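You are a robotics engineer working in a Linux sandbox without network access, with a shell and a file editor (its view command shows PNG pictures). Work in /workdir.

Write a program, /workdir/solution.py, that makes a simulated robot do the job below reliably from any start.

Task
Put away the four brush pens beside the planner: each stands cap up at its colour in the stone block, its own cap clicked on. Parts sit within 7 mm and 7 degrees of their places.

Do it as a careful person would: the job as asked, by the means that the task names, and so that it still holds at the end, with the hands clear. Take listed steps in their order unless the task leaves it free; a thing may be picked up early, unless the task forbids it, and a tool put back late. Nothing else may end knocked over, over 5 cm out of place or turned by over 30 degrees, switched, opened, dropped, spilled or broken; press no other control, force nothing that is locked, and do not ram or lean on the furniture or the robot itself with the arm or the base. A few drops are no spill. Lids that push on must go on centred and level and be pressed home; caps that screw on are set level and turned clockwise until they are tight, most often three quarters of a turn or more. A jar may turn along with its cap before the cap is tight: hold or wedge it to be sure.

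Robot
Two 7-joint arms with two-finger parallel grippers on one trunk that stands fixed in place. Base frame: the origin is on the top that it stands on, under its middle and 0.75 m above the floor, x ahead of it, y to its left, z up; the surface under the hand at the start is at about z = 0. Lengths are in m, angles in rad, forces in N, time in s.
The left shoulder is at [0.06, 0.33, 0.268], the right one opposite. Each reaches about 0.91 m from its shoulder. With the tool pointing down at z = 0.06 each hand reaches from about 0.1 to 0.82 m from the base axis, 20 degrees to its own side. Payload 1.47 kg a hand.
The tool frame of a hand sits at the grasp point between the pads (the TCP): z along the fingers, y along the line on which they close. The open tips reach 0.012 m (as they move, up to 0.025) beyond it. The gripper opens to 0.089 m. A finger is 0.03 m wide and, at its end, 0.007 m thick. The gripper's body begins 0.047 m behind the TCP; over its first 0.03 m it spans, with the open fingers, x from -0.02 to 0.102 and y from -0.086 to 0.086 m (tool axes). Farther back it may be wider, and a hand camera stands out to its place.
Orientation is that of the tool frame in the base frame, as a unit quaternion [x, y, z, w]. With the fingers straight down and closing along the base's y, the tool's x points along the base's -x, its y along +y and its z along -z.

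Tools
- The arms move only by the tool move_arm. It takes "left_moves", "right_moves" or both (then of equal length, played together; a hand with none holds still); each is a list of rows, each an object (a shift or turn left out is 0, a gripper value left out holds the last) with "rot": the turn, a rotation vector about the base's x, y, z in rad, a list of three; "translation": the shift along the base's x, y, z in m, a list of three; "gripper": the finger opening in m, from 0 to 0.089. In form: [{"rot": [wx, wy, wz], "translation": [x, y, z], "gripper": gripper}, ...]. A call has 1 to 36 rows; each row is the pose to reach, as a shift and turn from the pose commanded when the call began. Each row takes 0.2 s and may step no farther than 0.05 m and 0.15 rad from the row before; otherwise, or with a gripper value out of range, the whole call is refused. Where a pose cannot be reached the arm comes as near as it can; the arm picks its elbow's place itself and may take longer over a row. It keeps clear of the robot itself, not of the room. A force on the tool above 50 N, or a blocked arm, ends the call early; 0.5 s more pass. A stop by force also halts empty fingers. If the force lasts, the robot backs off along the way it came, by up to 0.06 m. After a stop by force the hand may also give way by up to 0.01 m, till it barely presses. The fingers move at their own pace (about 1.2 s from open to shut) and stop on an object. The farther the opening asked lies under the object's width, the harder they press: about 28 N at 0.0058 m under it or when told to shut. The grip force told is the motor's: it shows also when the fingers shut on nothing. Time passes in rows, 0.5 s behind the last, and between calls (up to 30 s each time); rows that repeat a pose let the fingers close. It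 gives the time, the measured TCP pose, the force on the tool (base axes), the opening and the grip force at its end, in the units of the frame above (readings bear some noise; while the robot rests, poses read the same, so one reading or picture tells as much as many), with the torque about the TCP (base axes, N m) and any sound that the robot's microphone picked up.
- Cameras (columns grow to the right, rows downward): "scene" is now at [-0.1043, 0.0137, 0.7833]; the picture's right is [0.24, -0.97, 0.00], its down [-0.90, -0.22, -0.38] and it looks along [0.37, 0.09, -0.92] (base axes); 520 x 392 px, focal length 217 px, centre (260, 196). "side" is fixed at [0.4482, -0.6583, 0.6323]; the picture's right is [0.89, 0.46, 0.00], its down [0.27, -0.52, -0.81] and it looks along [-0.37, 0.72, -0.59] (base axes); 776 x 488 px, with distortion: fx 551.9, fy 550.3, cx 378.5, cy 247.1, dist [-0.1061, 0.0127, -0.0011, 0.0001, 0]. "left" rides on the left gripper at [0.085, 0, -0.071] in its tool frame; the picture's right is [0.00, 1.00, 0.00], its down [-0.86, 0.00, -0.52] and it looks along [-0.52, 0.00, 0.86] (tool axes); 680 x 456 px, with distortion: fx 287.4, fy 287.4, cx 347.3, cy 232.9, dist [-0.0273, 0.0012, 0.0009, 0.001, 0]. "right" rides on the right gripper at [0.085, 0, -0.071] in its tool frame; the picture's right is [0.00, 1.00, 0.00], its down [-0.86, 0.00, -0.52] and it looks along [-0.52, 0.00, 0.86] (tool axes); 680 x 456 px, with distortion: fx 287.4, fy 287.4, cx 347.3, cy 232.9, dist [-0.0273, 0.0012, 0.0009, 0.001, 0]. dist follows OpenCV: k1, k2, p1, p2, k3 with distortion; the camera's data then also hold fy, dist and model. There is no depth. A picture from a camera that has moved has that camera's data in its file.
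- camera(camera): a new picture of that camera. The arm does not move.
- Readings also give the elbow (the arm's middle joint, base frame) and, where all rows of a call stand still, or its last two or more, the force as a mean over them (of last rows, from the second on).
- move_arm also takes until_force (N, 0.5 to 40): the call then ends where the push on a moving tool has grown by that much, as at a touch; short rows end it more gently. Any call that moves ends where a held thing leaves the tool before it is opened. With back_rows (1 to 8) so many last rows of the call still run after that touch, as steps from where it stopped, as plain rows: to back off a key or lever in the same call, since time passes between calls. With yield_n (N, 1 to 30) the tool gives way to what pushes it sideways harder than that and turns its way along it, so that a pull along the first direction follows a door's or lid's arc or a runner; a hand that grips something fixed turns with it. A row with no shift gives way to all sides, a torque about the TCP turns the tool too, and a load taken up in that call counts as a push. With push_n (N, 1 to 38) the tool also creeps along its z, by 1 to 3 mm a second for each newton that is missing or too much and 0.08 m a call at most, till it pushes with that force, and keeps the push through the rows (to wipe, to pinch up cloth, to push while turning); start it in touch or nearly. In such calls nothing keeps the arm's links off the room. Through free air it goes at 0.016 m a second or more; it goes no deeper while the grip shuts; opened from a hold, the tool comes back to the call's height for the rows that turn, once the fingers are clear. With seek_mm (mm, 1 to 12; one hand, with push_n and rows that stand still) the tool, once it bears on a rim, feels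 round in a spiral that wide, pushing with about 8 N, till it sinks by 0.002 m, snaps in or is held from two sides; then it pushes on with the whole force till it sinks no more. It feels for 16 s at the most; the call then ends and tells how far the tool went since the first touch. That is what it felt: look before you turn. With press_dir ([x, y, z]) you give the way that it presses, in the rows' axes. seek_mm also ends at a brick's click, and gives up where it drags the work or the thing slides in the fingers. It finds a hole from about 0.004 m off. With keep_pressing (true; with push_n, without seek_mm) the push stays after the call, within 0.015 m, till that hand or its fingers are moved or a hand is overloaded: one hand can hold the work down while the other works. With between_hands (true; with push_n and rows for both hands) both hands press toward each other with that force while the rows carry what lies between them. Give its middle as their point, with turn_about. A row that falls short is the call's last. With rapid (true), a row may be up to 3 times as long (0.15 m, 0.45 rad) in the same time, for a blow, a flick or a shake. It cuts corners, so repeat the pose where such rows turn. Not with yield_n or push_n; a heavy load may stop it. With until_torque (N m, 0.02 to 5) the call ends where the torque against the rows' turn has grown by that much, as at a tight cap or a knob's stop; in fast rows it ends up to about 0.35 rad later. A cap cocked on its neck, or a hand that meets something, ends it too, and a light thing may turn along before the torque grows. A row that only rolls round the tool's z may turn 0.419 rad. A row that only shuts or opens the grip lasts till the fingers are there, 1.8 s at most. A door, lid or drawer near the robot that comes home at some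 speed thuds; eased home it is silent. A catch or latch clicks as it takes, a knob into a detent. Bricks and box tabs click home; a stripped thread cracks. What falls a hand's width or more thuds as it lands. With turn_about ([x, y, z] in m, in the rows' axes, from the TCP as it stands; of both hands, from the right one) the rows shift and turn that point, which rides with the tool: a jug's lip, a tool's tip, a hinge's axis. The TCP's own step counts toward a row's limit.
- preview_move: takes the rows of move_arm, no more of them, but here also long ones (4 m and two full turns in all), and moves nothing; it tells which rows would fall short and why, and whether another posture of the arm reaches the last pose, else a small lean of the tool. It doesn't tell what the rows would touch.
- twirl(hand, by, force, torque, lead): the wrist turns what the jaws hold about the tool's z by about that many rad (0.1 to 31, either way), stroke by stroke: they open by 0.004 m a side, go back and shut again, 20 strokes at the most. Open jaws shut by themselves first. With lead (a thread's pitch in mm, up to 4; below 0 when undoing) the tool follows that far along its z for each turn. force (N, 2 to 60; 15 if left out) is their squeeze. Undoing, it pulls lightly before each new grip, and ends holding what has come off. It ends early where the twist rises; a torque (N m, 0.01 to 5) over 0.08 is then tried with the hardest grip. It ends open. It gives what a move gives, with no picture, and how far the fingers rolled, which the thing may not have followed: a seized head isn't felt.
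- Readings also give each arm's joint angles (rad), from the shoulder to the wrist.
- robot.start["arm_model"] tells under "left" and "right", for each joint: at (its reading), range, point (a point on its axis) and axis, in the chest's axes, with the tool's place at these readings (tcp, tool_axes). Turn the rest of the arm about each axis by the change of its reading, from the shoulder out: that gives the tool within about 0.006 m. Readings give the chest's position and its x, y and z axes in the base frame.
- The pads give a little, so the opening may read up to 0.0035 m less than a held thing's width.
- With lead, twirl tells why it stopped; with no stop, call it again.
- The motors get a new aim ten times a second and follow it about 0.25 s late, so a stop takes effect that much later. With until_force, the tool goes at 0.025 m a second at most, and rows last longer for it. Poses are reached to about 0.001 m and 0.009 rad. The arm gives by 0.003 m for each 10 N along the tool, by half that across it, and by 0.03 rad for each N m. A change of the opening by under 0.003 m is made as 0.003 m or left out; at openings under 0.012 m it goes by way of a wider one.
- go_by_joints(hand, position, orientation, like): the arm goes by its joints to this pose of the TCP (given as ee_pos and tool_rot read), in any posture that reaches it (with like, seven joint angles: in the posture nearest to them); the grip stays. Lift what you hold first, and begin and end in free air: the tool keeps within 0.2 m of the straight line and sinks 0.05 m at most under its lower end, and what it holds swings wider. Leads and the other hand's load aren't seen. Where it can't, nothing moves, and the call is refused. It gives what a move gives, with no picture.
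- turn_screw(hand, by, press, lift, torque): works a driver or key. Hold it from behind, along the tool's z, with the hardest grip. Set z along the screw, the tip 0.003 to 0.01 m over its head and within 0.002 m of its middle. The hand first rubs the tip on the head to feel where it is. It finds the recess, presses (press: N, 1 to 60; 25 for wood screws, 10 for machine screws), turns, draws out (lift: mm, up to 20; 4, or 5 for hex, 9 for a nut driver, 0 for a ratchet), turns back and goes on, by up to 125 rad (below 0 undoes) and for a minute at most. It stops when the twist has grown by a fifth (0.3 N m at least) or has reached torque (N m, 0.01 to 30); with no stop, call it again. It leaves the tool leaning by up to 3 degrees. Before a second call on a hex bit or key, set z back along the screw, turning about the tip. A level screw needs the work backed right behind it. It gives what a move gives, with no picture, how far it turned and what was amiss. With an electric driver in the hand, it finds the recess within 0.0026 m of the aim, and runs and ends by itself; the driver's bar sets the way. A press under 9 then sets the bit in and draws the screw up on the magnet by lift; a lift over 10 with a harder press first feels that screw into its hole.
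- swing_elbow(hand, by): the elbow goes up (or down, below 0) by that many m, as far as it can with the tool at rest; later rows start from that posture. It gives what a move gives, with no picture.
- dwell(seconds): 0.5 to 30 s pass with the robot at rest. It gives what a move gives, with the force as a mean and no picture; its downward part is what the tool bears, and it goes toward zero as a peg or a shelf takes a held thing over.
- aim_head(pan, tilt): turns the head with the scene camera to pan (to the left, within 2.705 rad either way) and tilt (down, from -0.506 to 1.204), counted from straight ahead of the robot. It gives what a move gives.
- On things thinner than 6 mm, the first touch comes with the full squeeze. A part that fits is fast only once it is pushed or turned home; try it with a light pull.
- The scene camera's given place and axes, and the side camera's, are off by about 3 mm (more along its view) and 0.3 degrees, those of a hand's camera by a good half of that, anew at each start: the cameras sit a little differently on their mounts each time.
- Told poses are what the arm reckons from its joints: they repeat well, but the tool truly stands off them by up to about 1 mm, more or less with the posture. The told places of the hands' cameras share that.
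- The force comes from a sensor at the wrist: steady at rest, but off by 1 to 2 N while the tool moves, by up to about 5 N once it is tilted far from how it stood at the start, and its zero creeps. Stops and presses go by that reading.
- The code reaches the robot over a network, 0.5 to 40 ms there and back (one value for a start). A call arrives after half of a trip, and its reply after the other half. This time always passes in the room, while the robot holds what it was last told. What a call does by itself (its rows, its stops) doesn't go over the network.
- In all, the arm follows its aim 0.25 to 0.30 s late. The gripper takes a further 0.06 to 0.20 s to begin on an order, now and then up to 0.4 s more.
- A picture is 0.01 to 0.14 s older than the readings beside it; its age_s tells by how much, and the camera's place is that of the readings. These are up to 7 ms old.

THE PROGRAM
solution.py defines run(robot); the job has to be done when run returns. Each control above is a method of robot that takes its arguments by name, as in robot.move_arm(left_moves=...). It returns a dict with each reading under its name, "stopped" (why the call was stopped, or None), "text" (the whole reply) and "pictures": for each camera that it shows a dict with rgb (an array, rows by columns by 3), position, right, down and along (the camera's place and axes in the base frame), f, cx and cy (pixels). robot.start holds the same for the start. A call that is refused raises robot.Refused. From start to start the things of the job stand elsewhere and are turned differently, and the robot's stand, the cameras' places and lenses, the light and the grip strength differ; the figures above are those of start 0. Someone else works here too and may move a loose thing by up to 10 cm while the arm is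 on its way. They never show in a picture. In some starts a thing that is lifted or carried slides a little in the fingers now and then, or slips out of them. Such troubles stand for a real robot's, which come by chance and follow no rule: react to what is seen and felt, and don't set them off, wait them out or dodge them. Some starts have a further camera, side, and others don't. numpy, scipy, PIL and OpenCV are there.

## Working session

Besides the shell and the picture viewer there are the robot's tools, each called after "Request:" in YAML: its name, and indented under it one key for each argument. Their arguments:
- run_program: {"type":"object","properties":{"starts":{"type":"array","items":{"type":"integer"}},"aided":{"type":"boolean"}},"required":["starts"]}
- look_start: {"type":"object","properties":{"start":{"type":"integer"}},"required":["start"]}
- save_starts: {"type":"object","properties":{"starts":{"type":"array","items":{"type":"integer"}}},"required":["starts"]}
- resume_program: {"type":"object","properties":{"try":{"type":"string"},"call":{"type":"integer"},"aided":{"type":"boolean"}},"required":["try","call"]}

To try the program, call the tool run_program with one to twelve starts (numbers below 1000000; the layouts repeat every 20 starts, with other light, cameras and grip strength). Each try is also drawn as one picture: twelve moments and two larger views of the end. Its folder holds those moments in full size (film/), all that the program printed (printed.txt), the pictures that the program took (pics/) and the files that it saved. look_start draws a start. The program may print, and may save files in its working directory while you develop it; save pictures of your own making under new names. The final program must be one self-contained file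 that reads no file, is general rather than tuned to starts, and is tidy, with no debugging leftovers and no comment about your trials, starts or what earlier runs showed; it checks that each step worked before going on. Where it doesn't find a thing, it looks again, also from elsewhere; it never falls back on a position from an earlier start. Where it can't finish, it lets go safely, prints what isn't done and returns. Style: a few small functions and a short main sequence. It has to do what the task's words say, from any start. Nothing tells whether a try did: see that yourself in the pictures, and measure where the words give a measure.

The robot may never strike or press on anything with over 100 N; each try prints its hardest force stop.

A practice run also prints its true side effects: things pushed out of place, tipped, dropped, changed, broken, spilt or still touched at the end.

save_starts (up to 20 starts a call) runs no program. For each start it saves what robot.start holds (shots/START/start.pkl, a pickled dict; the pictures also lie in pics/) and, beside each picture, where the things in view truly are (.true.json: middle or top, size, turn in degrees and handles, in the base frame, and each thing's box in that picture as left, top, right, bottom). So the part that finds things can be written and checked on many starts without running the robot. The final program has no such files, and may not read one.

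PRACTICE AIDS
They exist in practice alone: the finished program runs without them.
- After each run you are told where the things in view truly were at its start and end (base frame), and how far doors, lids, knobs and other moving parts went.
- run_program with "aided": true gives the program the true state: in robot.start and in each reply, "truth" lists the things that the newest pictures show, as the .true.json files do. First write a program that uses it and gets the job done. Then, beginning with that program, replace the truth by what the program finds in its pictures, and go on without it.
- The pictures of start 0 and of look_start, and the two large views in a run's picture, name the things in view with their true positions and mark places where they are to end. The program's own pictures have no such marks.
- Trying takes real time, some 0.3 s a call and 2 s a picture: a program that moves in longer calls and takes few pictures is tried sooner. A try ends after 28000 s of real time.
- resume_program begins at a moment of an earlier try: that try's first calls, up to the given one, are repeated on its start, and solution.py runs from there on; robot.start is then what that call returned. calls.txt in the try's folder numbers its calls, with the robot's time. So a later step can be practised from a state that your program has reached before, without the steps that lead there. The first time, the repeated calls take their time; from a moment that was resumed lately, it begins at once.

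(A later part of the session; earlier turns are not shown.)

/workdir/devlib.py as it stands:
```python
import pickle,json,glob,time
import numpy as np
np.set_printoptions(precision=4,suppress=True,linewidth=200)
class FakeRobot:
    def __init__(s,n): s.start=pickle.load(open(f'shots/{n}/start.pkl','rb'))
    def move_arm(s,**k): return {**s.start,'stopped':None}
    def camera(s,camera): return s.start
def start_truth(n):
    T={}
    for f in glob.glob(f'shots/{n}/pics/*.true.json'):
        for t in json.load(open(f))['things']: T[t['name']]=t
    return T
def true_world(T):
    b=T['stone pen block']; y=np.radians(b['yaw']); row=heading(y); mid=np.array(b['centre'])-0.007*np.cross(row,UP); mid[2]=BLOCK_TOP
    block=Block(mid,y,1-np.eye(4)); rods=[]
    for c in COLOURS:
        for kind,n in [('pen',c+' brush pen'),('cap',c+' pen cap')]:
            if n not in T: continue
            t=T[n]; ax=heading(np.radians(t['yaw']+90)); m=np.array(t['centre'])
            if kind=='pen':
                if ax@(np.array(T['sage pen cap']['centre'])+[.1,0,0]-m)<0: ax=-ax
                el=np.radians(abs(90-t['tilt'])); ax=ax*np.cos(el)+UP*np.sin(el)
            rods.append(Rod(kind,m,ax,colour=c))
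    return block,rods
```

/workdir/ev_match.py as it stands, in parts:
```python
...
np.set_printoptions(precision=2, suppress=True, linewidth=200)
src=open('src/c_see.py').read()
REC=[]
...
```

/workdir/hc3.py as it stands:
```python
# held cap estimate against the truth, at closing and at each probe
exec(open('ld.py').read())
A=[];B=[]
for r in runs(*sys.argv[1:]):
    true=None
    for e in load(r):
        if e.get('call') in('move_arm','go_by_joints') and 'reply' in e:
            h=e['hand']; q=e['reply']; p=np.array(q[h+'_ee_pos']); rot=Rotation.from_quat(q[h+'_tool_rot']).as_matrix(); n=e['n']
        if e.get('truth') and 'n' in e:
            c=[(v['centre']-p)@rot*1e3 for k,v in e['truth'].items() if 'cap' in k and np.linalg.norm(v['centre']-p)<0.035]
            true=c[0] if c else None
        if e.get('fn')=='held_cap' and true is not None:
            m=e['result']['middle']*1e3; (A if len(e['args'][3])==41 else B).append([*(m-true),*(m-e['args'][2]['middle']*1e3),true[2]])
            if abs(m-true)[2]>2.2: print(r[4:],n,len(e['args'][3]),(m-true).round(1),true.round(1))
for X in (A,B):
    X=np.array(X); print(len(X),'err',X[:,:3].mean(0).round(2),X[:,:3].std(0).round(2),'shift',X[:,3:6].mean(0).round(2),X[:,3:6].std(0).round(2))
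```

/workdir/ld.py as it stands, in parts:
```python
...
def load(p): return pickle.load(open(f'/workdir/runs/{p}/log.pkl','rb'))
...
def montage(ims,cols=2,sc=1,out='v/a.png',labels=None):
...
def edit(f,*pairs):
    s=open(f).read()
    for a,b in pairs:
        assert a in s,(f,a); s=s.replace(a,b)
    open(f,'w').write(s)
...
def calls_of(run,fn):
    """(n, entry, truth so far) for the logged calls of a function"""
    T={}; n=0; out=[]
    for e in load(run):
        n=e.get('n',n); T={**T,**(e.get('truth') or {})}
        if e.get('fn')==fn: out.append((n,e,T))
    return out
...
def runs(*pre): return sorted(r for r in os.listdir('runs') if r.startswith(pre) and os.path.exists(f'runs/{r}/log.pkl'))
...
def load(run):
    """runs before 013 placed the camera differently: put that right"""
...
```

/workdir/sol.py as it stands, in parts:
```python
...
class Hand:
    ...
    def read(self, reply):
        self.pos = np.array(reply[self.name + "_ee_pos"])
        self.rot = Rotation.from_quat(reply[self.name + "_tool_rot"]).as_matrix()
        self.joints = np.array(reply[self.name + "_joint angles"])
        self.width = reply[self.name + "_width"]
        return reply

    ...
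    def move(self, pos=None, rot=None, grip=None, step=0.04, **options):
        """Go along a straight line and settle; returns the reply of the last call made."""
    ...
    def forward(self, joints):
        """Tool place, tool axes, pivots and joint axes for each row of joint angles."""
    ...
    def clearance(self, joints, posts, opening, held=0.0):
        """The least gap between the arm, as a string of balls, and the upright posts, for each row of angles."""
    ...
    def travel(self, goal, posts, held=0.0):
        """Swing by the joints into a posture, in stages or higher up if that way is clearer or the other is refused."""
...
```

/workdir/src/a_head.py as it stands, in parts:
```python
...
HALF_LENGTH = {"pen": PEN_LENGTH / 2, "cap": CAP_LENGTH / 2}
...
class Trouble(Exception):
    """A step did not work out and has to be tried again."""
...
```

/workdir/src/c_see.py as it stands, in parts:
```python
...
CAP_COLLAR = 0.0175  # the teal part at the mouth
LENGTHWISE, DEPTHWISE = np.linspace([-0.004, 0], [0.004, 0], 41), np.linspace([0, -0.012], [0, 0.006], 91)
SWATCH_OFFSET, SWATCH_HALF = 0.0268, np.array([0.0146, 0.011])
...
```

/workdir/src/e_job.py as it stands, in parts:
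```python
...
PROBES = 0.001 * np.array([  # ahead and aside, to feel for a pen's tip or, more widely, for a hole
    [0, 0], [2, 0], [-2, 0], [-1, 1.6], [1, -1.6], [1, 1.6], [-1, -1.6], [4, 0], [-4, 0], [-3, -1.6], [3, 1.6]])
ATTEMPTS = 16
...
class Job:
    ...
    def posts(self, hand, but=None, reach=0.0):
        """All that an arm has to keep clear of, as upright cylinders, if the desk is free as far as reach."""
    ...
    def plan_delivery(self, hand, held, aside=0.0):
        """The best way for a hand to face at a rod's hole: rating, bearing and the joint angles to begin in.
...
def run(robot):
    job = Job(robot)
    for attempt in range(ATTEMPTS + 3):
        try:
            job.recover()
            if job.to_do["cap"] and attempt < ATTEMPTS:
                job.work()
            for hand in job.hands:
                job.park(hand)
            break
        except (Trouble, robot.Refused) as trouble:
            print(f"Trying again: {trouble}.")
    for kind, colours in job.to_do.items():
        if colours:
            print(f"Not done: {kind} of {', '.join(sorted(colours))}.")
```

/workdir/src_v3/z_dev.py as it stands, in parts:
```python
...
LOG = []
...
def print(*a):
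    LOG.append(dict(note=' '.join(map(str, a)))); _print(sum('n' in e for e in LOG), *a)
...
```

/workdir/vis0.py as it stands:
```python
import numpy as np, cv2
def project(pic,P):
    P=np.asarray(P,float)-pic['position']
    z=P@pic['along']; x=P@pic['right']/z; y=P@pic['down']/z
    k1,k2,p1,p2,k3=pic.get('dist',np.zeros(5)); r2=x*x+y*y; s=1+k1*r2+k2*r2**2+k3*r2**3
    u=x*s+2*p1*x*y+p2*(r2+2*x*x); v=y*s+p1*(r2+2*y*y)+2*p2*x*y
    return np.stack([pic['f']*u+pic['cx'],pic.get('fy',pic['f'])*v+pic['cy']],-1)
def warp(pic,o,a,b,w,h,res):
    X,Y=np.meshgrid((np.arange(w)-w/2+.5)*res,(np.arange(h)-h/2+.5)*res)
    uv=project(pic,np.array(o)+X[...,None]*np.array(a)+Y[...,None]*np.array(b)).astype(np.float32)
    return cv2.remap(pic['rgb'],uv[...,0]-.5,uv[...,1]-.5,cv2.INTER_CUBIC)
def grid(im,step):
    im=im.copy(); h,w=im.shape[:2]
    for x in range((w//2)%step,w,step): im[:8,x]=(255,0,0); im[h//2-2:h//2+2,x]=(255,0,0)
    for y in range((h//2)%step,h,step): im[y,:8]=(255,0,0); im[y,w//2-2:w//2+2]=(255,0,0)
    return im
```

```bash
cd /workdir; python3 show.py 021_start74 84 94 | cut -c1-170; python3 show.py 021_start77 362 370 | cut -c1-170; cat > t1.py <<'EOF'
exec(open('ld.py').read())
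ims=[];lab=[]
for r,ns in (('021_start74',(91,102,292)),('021_start77',(368,378)),('021_start79',None)):
    C=calls_of(r,'held_cap')
    for n,e,T in C:
        if ns is None or n in ns or (r.endswith('77') and 360<n<372):
            ims.append(e['args'][0]['rgb'][110:300,270:425]); lab.append(f'{r[-2:]} {n}')
montage(ims[:12],cols=6,sc=1.6,labels=lab)
EOF
python3 t1.py; python3 hc.py | head -12 | cut -c1-200 | tail -10
```

```text
84 pic l ['inspect']
85 mo l ['inspect'] 250.5 -288.4 106.4 w 88.7 F -0.3 -0.2 -0.1  
86 pic l ['inspect']
   rods [('cap', '250 -234')]
   rods [('cap', '250 -235')]
   stereo_rod 250.5 -234.5 4.9 | 1.000 0.004 0.000
87 mo l ['pick'] 252.4 -237.9 116.2 w 21.6 F -0.2 -0.2 -0.1  
88 mo l ['grasp'] 251.9 -238.1 49.5 w 21.6 F -0.2 -0.3 0.2   [sac tool 7.8 2.8 42.8 tilt 91]
89 mo l ['grasp'] 252.1 -237.9 29.3 w 21.6 F -0.3 0.2 0.8 STOP 17 (left hand): the force on the tool changed  [sac tool 3.6 0.0 23.2 tilt 91]
90 mo l ['grasp'] 252.1 -238.0 29.3 w 21.6 F -0.3 0.0 0.6   [sac tool 3.6 -0.1 23.2 tilt 91]
91 mo l ['grasp'] 252.1 -237.7 31.0 w 11.5 F 0.8 -1.1 2.0   [sac tool 4.7 0.3 23.7 tilt 91]
   in_tool 3.7 0.0 26.4 | 0.980 0.005 -0.197
92 pic l ['pick']
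   held_cap 3.1 -0.0 26.5 | 0.980 0.005 -0.197
93 mo l ['pick'] 251.3 -237.7 114.1 w 11.5 F -0.2 -0.3 0.1   [sac tool 4.5 0.3 23.8 tilt 91]
94 mo l ['pick'] 302.8 -142.8 279.4 w 11.5 F -0.2 -0.2 0.1   [sac tool 5.1 0.3 24.0 tilt 91]
362 pic r ['inspect']
   rods [('cap', '245 149')]
   rods [('cap', '246 149')]
   stereo_rod 245.0 148.9 5.4 | 0.749 0.663 0.000
363 mo r ['pick'] 242.5 146.2 111.3 w 21.6 F 0.9 -0.8 -0.7  
364 mo r ['grasp'] 242.0 146.1 45.3 w 21.6 F 0.6 -0.5 -0.9   [occ tool 4.3 1.3 39.3 tilt 91]
365 mo r ['grasp'] 242.1 146.3 25.6 w 21.6 F 0.7 -0.9 0.0 STOP 15 (right hand): the force on the tool change  [occ tool 4.1 1.3 19.6 tilt 91]
366 mo r ['grasp'] 242.1 146.4 25.6 w 21.6 F 0.9 -0.9 -0.2   [occ tool 4.0 1.4 19.6 tilt 91]
367 mo r ['grasp'] 242.1 146.4 25.6 w 13.1 F 0.7 -0.8 -0.5   [occ tool 3.3 0.8 19.6 tilt 91]
   in_tool 3.8 0.1 20.0 | 1.000 -0.000 -0.001
368 pic r ['pick']
   held_cap -0.2 0.0 20.0 | 1.000 -0.000 -0.001
369 mo r ['pick'] 241.4 145.9 112.2 w 13.1 F 0.8 -0.6 -0.5   [occ tool 4.1 0.9 19.2 tilt 91]
370 mo r ['pick'] 297.5 87.8 279.8 w 13.1 F 0.7 -0.6 -1.0   [occ tool 4.1 0.7 19.8 tilt 91]
[13.36  0.31] rms 1.11 out 24 [2.4 6.  7.2]
[7.5  0.59] rms 0.78 out 24 [1.5 5.1 5.5]
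[8.16 0.58] rms 0.83 out 22 [1.6 5.6 5.9]
[8.2  0.58 0.  ] rms 0.83 out 22 [1.6 5.6 5.8]
[-6.04  0.34  0.01  1.46] rms 0.61 out 35 [1.3 4.1 7.4]
[10.76  0.6  -0.   -0.75] rms 0.79 out 23 [1.5 5.2 5.5]
[ 8.91  0.74 -0.76] rms 0.61 out 27 [1.1 5.5 5.9]
[0.42 1.11] rms 0.74 out 2 [1.2 1.9 2.7]
[ 7.47  0.59 -0.  ] rms 0.78 out 24 [1.5 5.2 5.5]
[22.53  0.04 -0.56] rms 1.01 out 34 [2.3 6.1 6.9]
```

View /workdir/v/a.png

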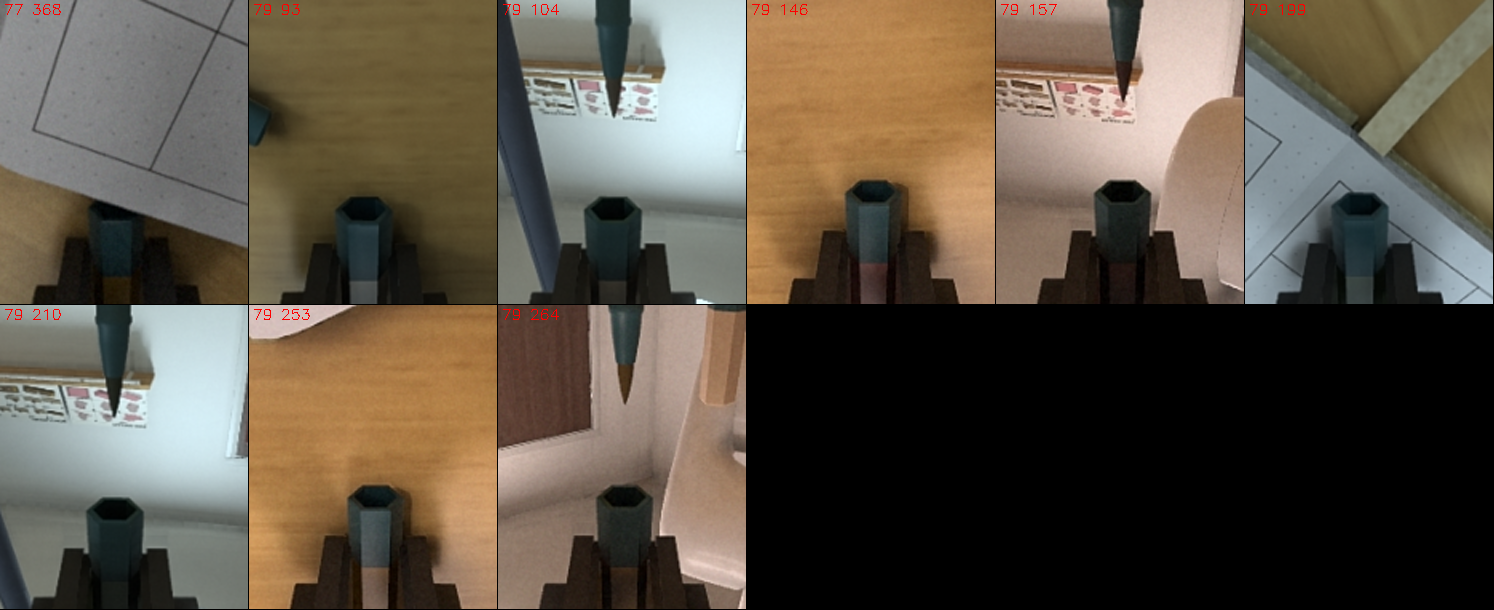

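```bash
cd /workdir; cat > t1.py <<'EOF'
exec(open('ld.py').read())
ims=[];lab=[]
for r in runs('021'):
    C=[c for c in calls_of(r,'held_cap') if len(c[1]['args'][3])>50]
    for n,e,T in (C[0],C[-1]):
        im=e['args'][0]['rgb'][200:400,300:395].astype(float); ims.append(255*(im/255)**0.55); lab.append(f'{r[-2:]} {n}')
montage(ims[:16],cols=8,sc=1.9,labels=lab)
EOF
python3 t1.py
```

```text
(no output)
```

View /workdir/v/a.png

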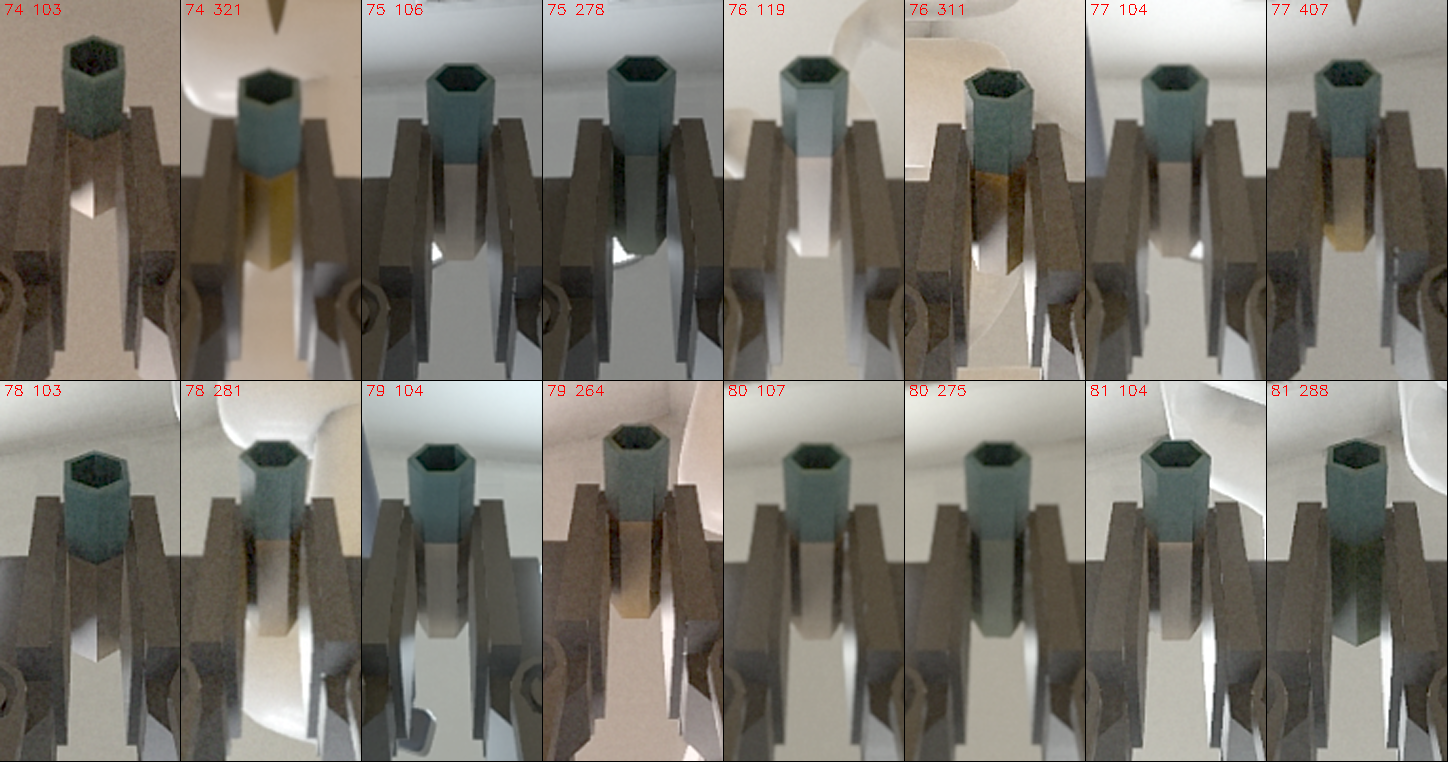

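```bash
cd /workdir; cat > t2.py <<'EOF'
exec(open('ld.py').read())
import collections
for pre in (('017','018','019','020'),('021',)):
  cnt={'stand':collections.Counter(),'slip_on':collections.Counter()}; V=[]
  for r in runs(*pre):
    k=0; cur=None
    for e in load(r):
        if e.get('call')=='move_arm' and 'reply' in e:
            st=e['stack']; w=[x for x in cnt if st[-2:]==[x,'move'] and 'until_force' in e['kw']]
            if w: k+=1; cur=w[0]
            elif cur and cur not in st: cnt[cur][k]+=1; k=0; cur=None
  print(pre,{a:sorted(b.items()) for a,b in cnt.items()})
EOF
python3 t2.py; python3 show.py 021_start81 60 300 | grep -A0 "'stand'\]" | grep -B1 -A2 STOP | cut -c1-190 | head -24
```

```text
('017', '018', '019', '020') {'stand': [(1, 165), (2, 1), (3, 7), (4, 7), (5, 8), (7, 1)], 'slip_on': [(1, 146), (2, 19), (3, 16), (4, 1), (8, 4), (9, 2)]}
('021',) {'stand': [(1, 26), (3, 2), (5, 4)], 'slip_on': [(1, 26), (2, 2), (5, 1), (8, 3)]}
130 mo l ['stand'] 169.8 -64.2 151.7 w 9.9 F -2.2 0.7 -4.0   [rop tool -0.8 -0.1 20.0 tilt 0]
131 mo l ['stand'] 169.2 -64.1 145.9 w 9.9 F -2.1 0.9 -3.1 STOP 7 (left hand): the force on the tool changed   [rop tool 0.0 0.9 20.1 tilt 1]
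132 mo l ['stand'] 169.1 -63.9 150.9 w 9.9 F -2.3 0.8 -4.1   [rop tool 0.0 -0.2 20.4 tilt 0]
133 mo l ['stand'] 165.7 -64.9 151.3 w 9.9 F -2.1 0.5 -3.9   [rop tool -0.4 0.6 19.7 tilt 0]
134 mo l ['stand'] 166.0 -65.3 145.1 w 9.9 F -2.1 1.1 -2.9 STOP 6 (left hand): the force on the tool changed   [rop tool -0.2 0.1 20.1 tilt 1]
135 mo l ['stand'] 165.9 -65.5 150.5 w 9.9 F -2.3 0.9 -4.1   [rop tool -0.6 0.3 20.0 tilt 0]
136 mo l ['stand'] 170.9 -62.9 151.4 w 9.9 F -2.4 0.6 -3.8   [rop tool -0.5 0.7 19.8 tilt 0]
137 mo l ['stand'] 171.1 -63.2 146.0 w 9.9 F -2.3 0.8 -3.3 STOP 6 (left hand): the force on the tool changed   [rop tool -0.1 1.0 19.9 tilt 1]
138 mo l ['stand'] 170.7 -63.1 150.6 w 9.9 F -2.2 0.6 -4.0   [rop tool -0.7 0.8 19.6 tilt 0]
139 mo l ['stand'] 171.4 -65.8 151.5 w 9.9 F -2.1 0.9 -4.1   [rop tool -0.6 0.7 20.4 tilt 0]
140 mo l ['stand'] 171.3 -65.7 145.8 w 9.9 F -2.4 0.8 -2.8 STOP 6 (left hand): the force on the tool changed   [rop tool 0.1 0.6 20.3 tilt 1]
141 mo l ['stand'] 171.4 -65.6 150.5 w 9.9 F -2.2 0.7 -4.0   [rop tool -0.6 0.5 20.4 tilt 0]
142 mo l ['stand'] 165.4 -62.7 152.4 w 9.9 F -2.1 0.5 -4.1   [rop tool -0.5 0.3 19.4 tilt 0]
--
249 mo l ['stand'] 189.1 -100.3 153.9 w 9.9 F -2.0 0.2 -3.1   [sap tool -2.0 0.7 22.9 tilt 1]
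250 mo l ['stand'] 189.1 -100.2 146.8 w 9.9 F -2.3 1.1 -2.9 STOP 7 (left hand): the force on the tool changed   [sap tool -1.8 0.6 22.9 tilt 1]
251 mo l ['stand'] 189.2 -100.5 151.7 w 9.9 F -1.8 0.4 -3.6   [sap tool -2.8 1.0 22.9 tilt 1]
252 mo l ['stand'] 186.7 -100.7 153.8 w 9.9 F -1.7 0.4 -3.5   [sap tool -1.9 0.0 22.8 tilt 1]
253 mo l ['stand'] 186.9 -100.8 146.9 w 9.9 F -1.7 1.4 -2.7 STOP 7 (left hand): the force on the tool changed   [sap tool -1.9 0.2 22.9 tilt 1]
254 mo l ['stand'] 186.0 -102.0 152.5 w 9.9 F -2.1 0.4 -3.5   [sap tool -2.6 0.4 22.9 tilt 1]
255 mo l ['stand'] 191.9 -97.4 153.4 w 9.9 F -2.1 0.3 -3.2   [sap tool -2.4 -0.2 23.2 tilt 1]
256 mo l ['stand'] 192.5 -98.3 148.9 w 9.9 F -2.0 0.7 -2.5 STOP 6 (left hand): the force on the tool changed   [sap tool -2.0 0.4 22.3 tilt 1]
257 mo l ['stand'] 192.6 -98.4 154.0 w 9.9 F -2.0 0.5 -3.6   [sap tool -2.1 0.6 22.4 tilt 1]
258 mo l ['stand'] 191.5 -100.9 153.7 w 9.9 F -1.9 0.4 -3.5   [sap tool -2.7 0.6 23.4 tilt 1]
```

```bash
cd /workdir; cat > ed.py <<'EOF'
exec(open('ld.py').read())
edit('src/c_see.py',("np.linspace([-0.004, 0], [0.004, 0], 41)","np.linspace([-0.003, 0], [0.003, 0], 31)"))
edit('src/e_job.py',("[0, 0], [2, 0], [-2, 0], [-1, 1.6], [1, -1.6], [1, 1.6], [-1, -1.6], [4, 0], [-4, 0], [-3, -1.6], [3, 1.6]])",
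"[0, 0], [2, 0], [-2, 0], [4, 0], [-1, 1.6], [1, -1.6], [1, 1.6], [-1, -1.6], [-4, 0], [6, 0], [-3, -1.6], [3, 1.6]])"),
 ("except (Trouble, robot.Refused) as trouble:","except (Trouble, ValueError, robot.Refused) as trouble:"))
EOF
python3 ed.py; sed -i 's/==41/<50/' hc3.py
cat > src/z_drop.py <<'EOF'


# ======== dev only: the hand lets go on its way, to practise finding a fallen thing again
ATTEMPTS = 12
_approach = Job.approach
_seen = set()
def approach(self, held):
    hand = self.hand; key = (held.kind, held.colour)
    rng = np.random.default_rng(int(abs(hand.pos.sum()) * 1e7) + len(LOG))
    if key not in _seen and rng.random() < {'cap': 0.55, 'pen': 0.15}[held.kind]:
        _seen.add(key)
        _, _, joints = self.plan_delivery(hand, held)
        via = hand.joints + rng.uniform(0, 1) * (joints - hand.joints)
        if hand.clearance(via[None], self.posts(hand), hand.width, HALF_LENGTH[held.kind])[0] > 0.02 and hand.forward(via[None])[0][0, 2] > 0.24:
            hand.travel(via, self.posts(hand), HALF_LENGTH[held.kind])
        hand.move(grip=0.04)
        raise Trouble(f'TEST DROP {key} at {hand.pos.round(2)}')
    _seen.add(key)
    return _approach(self, held)
Job.approach = approach
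EOF
cat > build.sh <<'EOF'
#!/bin/bash
cd /workdir
cat src/a_head.py src/b_arm.py src/c_see.py src/d_paths.py src/e_job.py > sol.py
cp sol.py solution.py
if [ "$1" = dev ] || [ "$1" = drop ]; then cat src/z_dev.py >> solution.py; fi
if [ "$1" = drop ]; then cat src/z_drop.py >> solution.py; fi
python3 -m py_compile solution.py && wc -l solution.py
EOF
rm -rf src_v4; cp -r src src_v4; ./build.sh drop
```

```text
1137 solution.py
```

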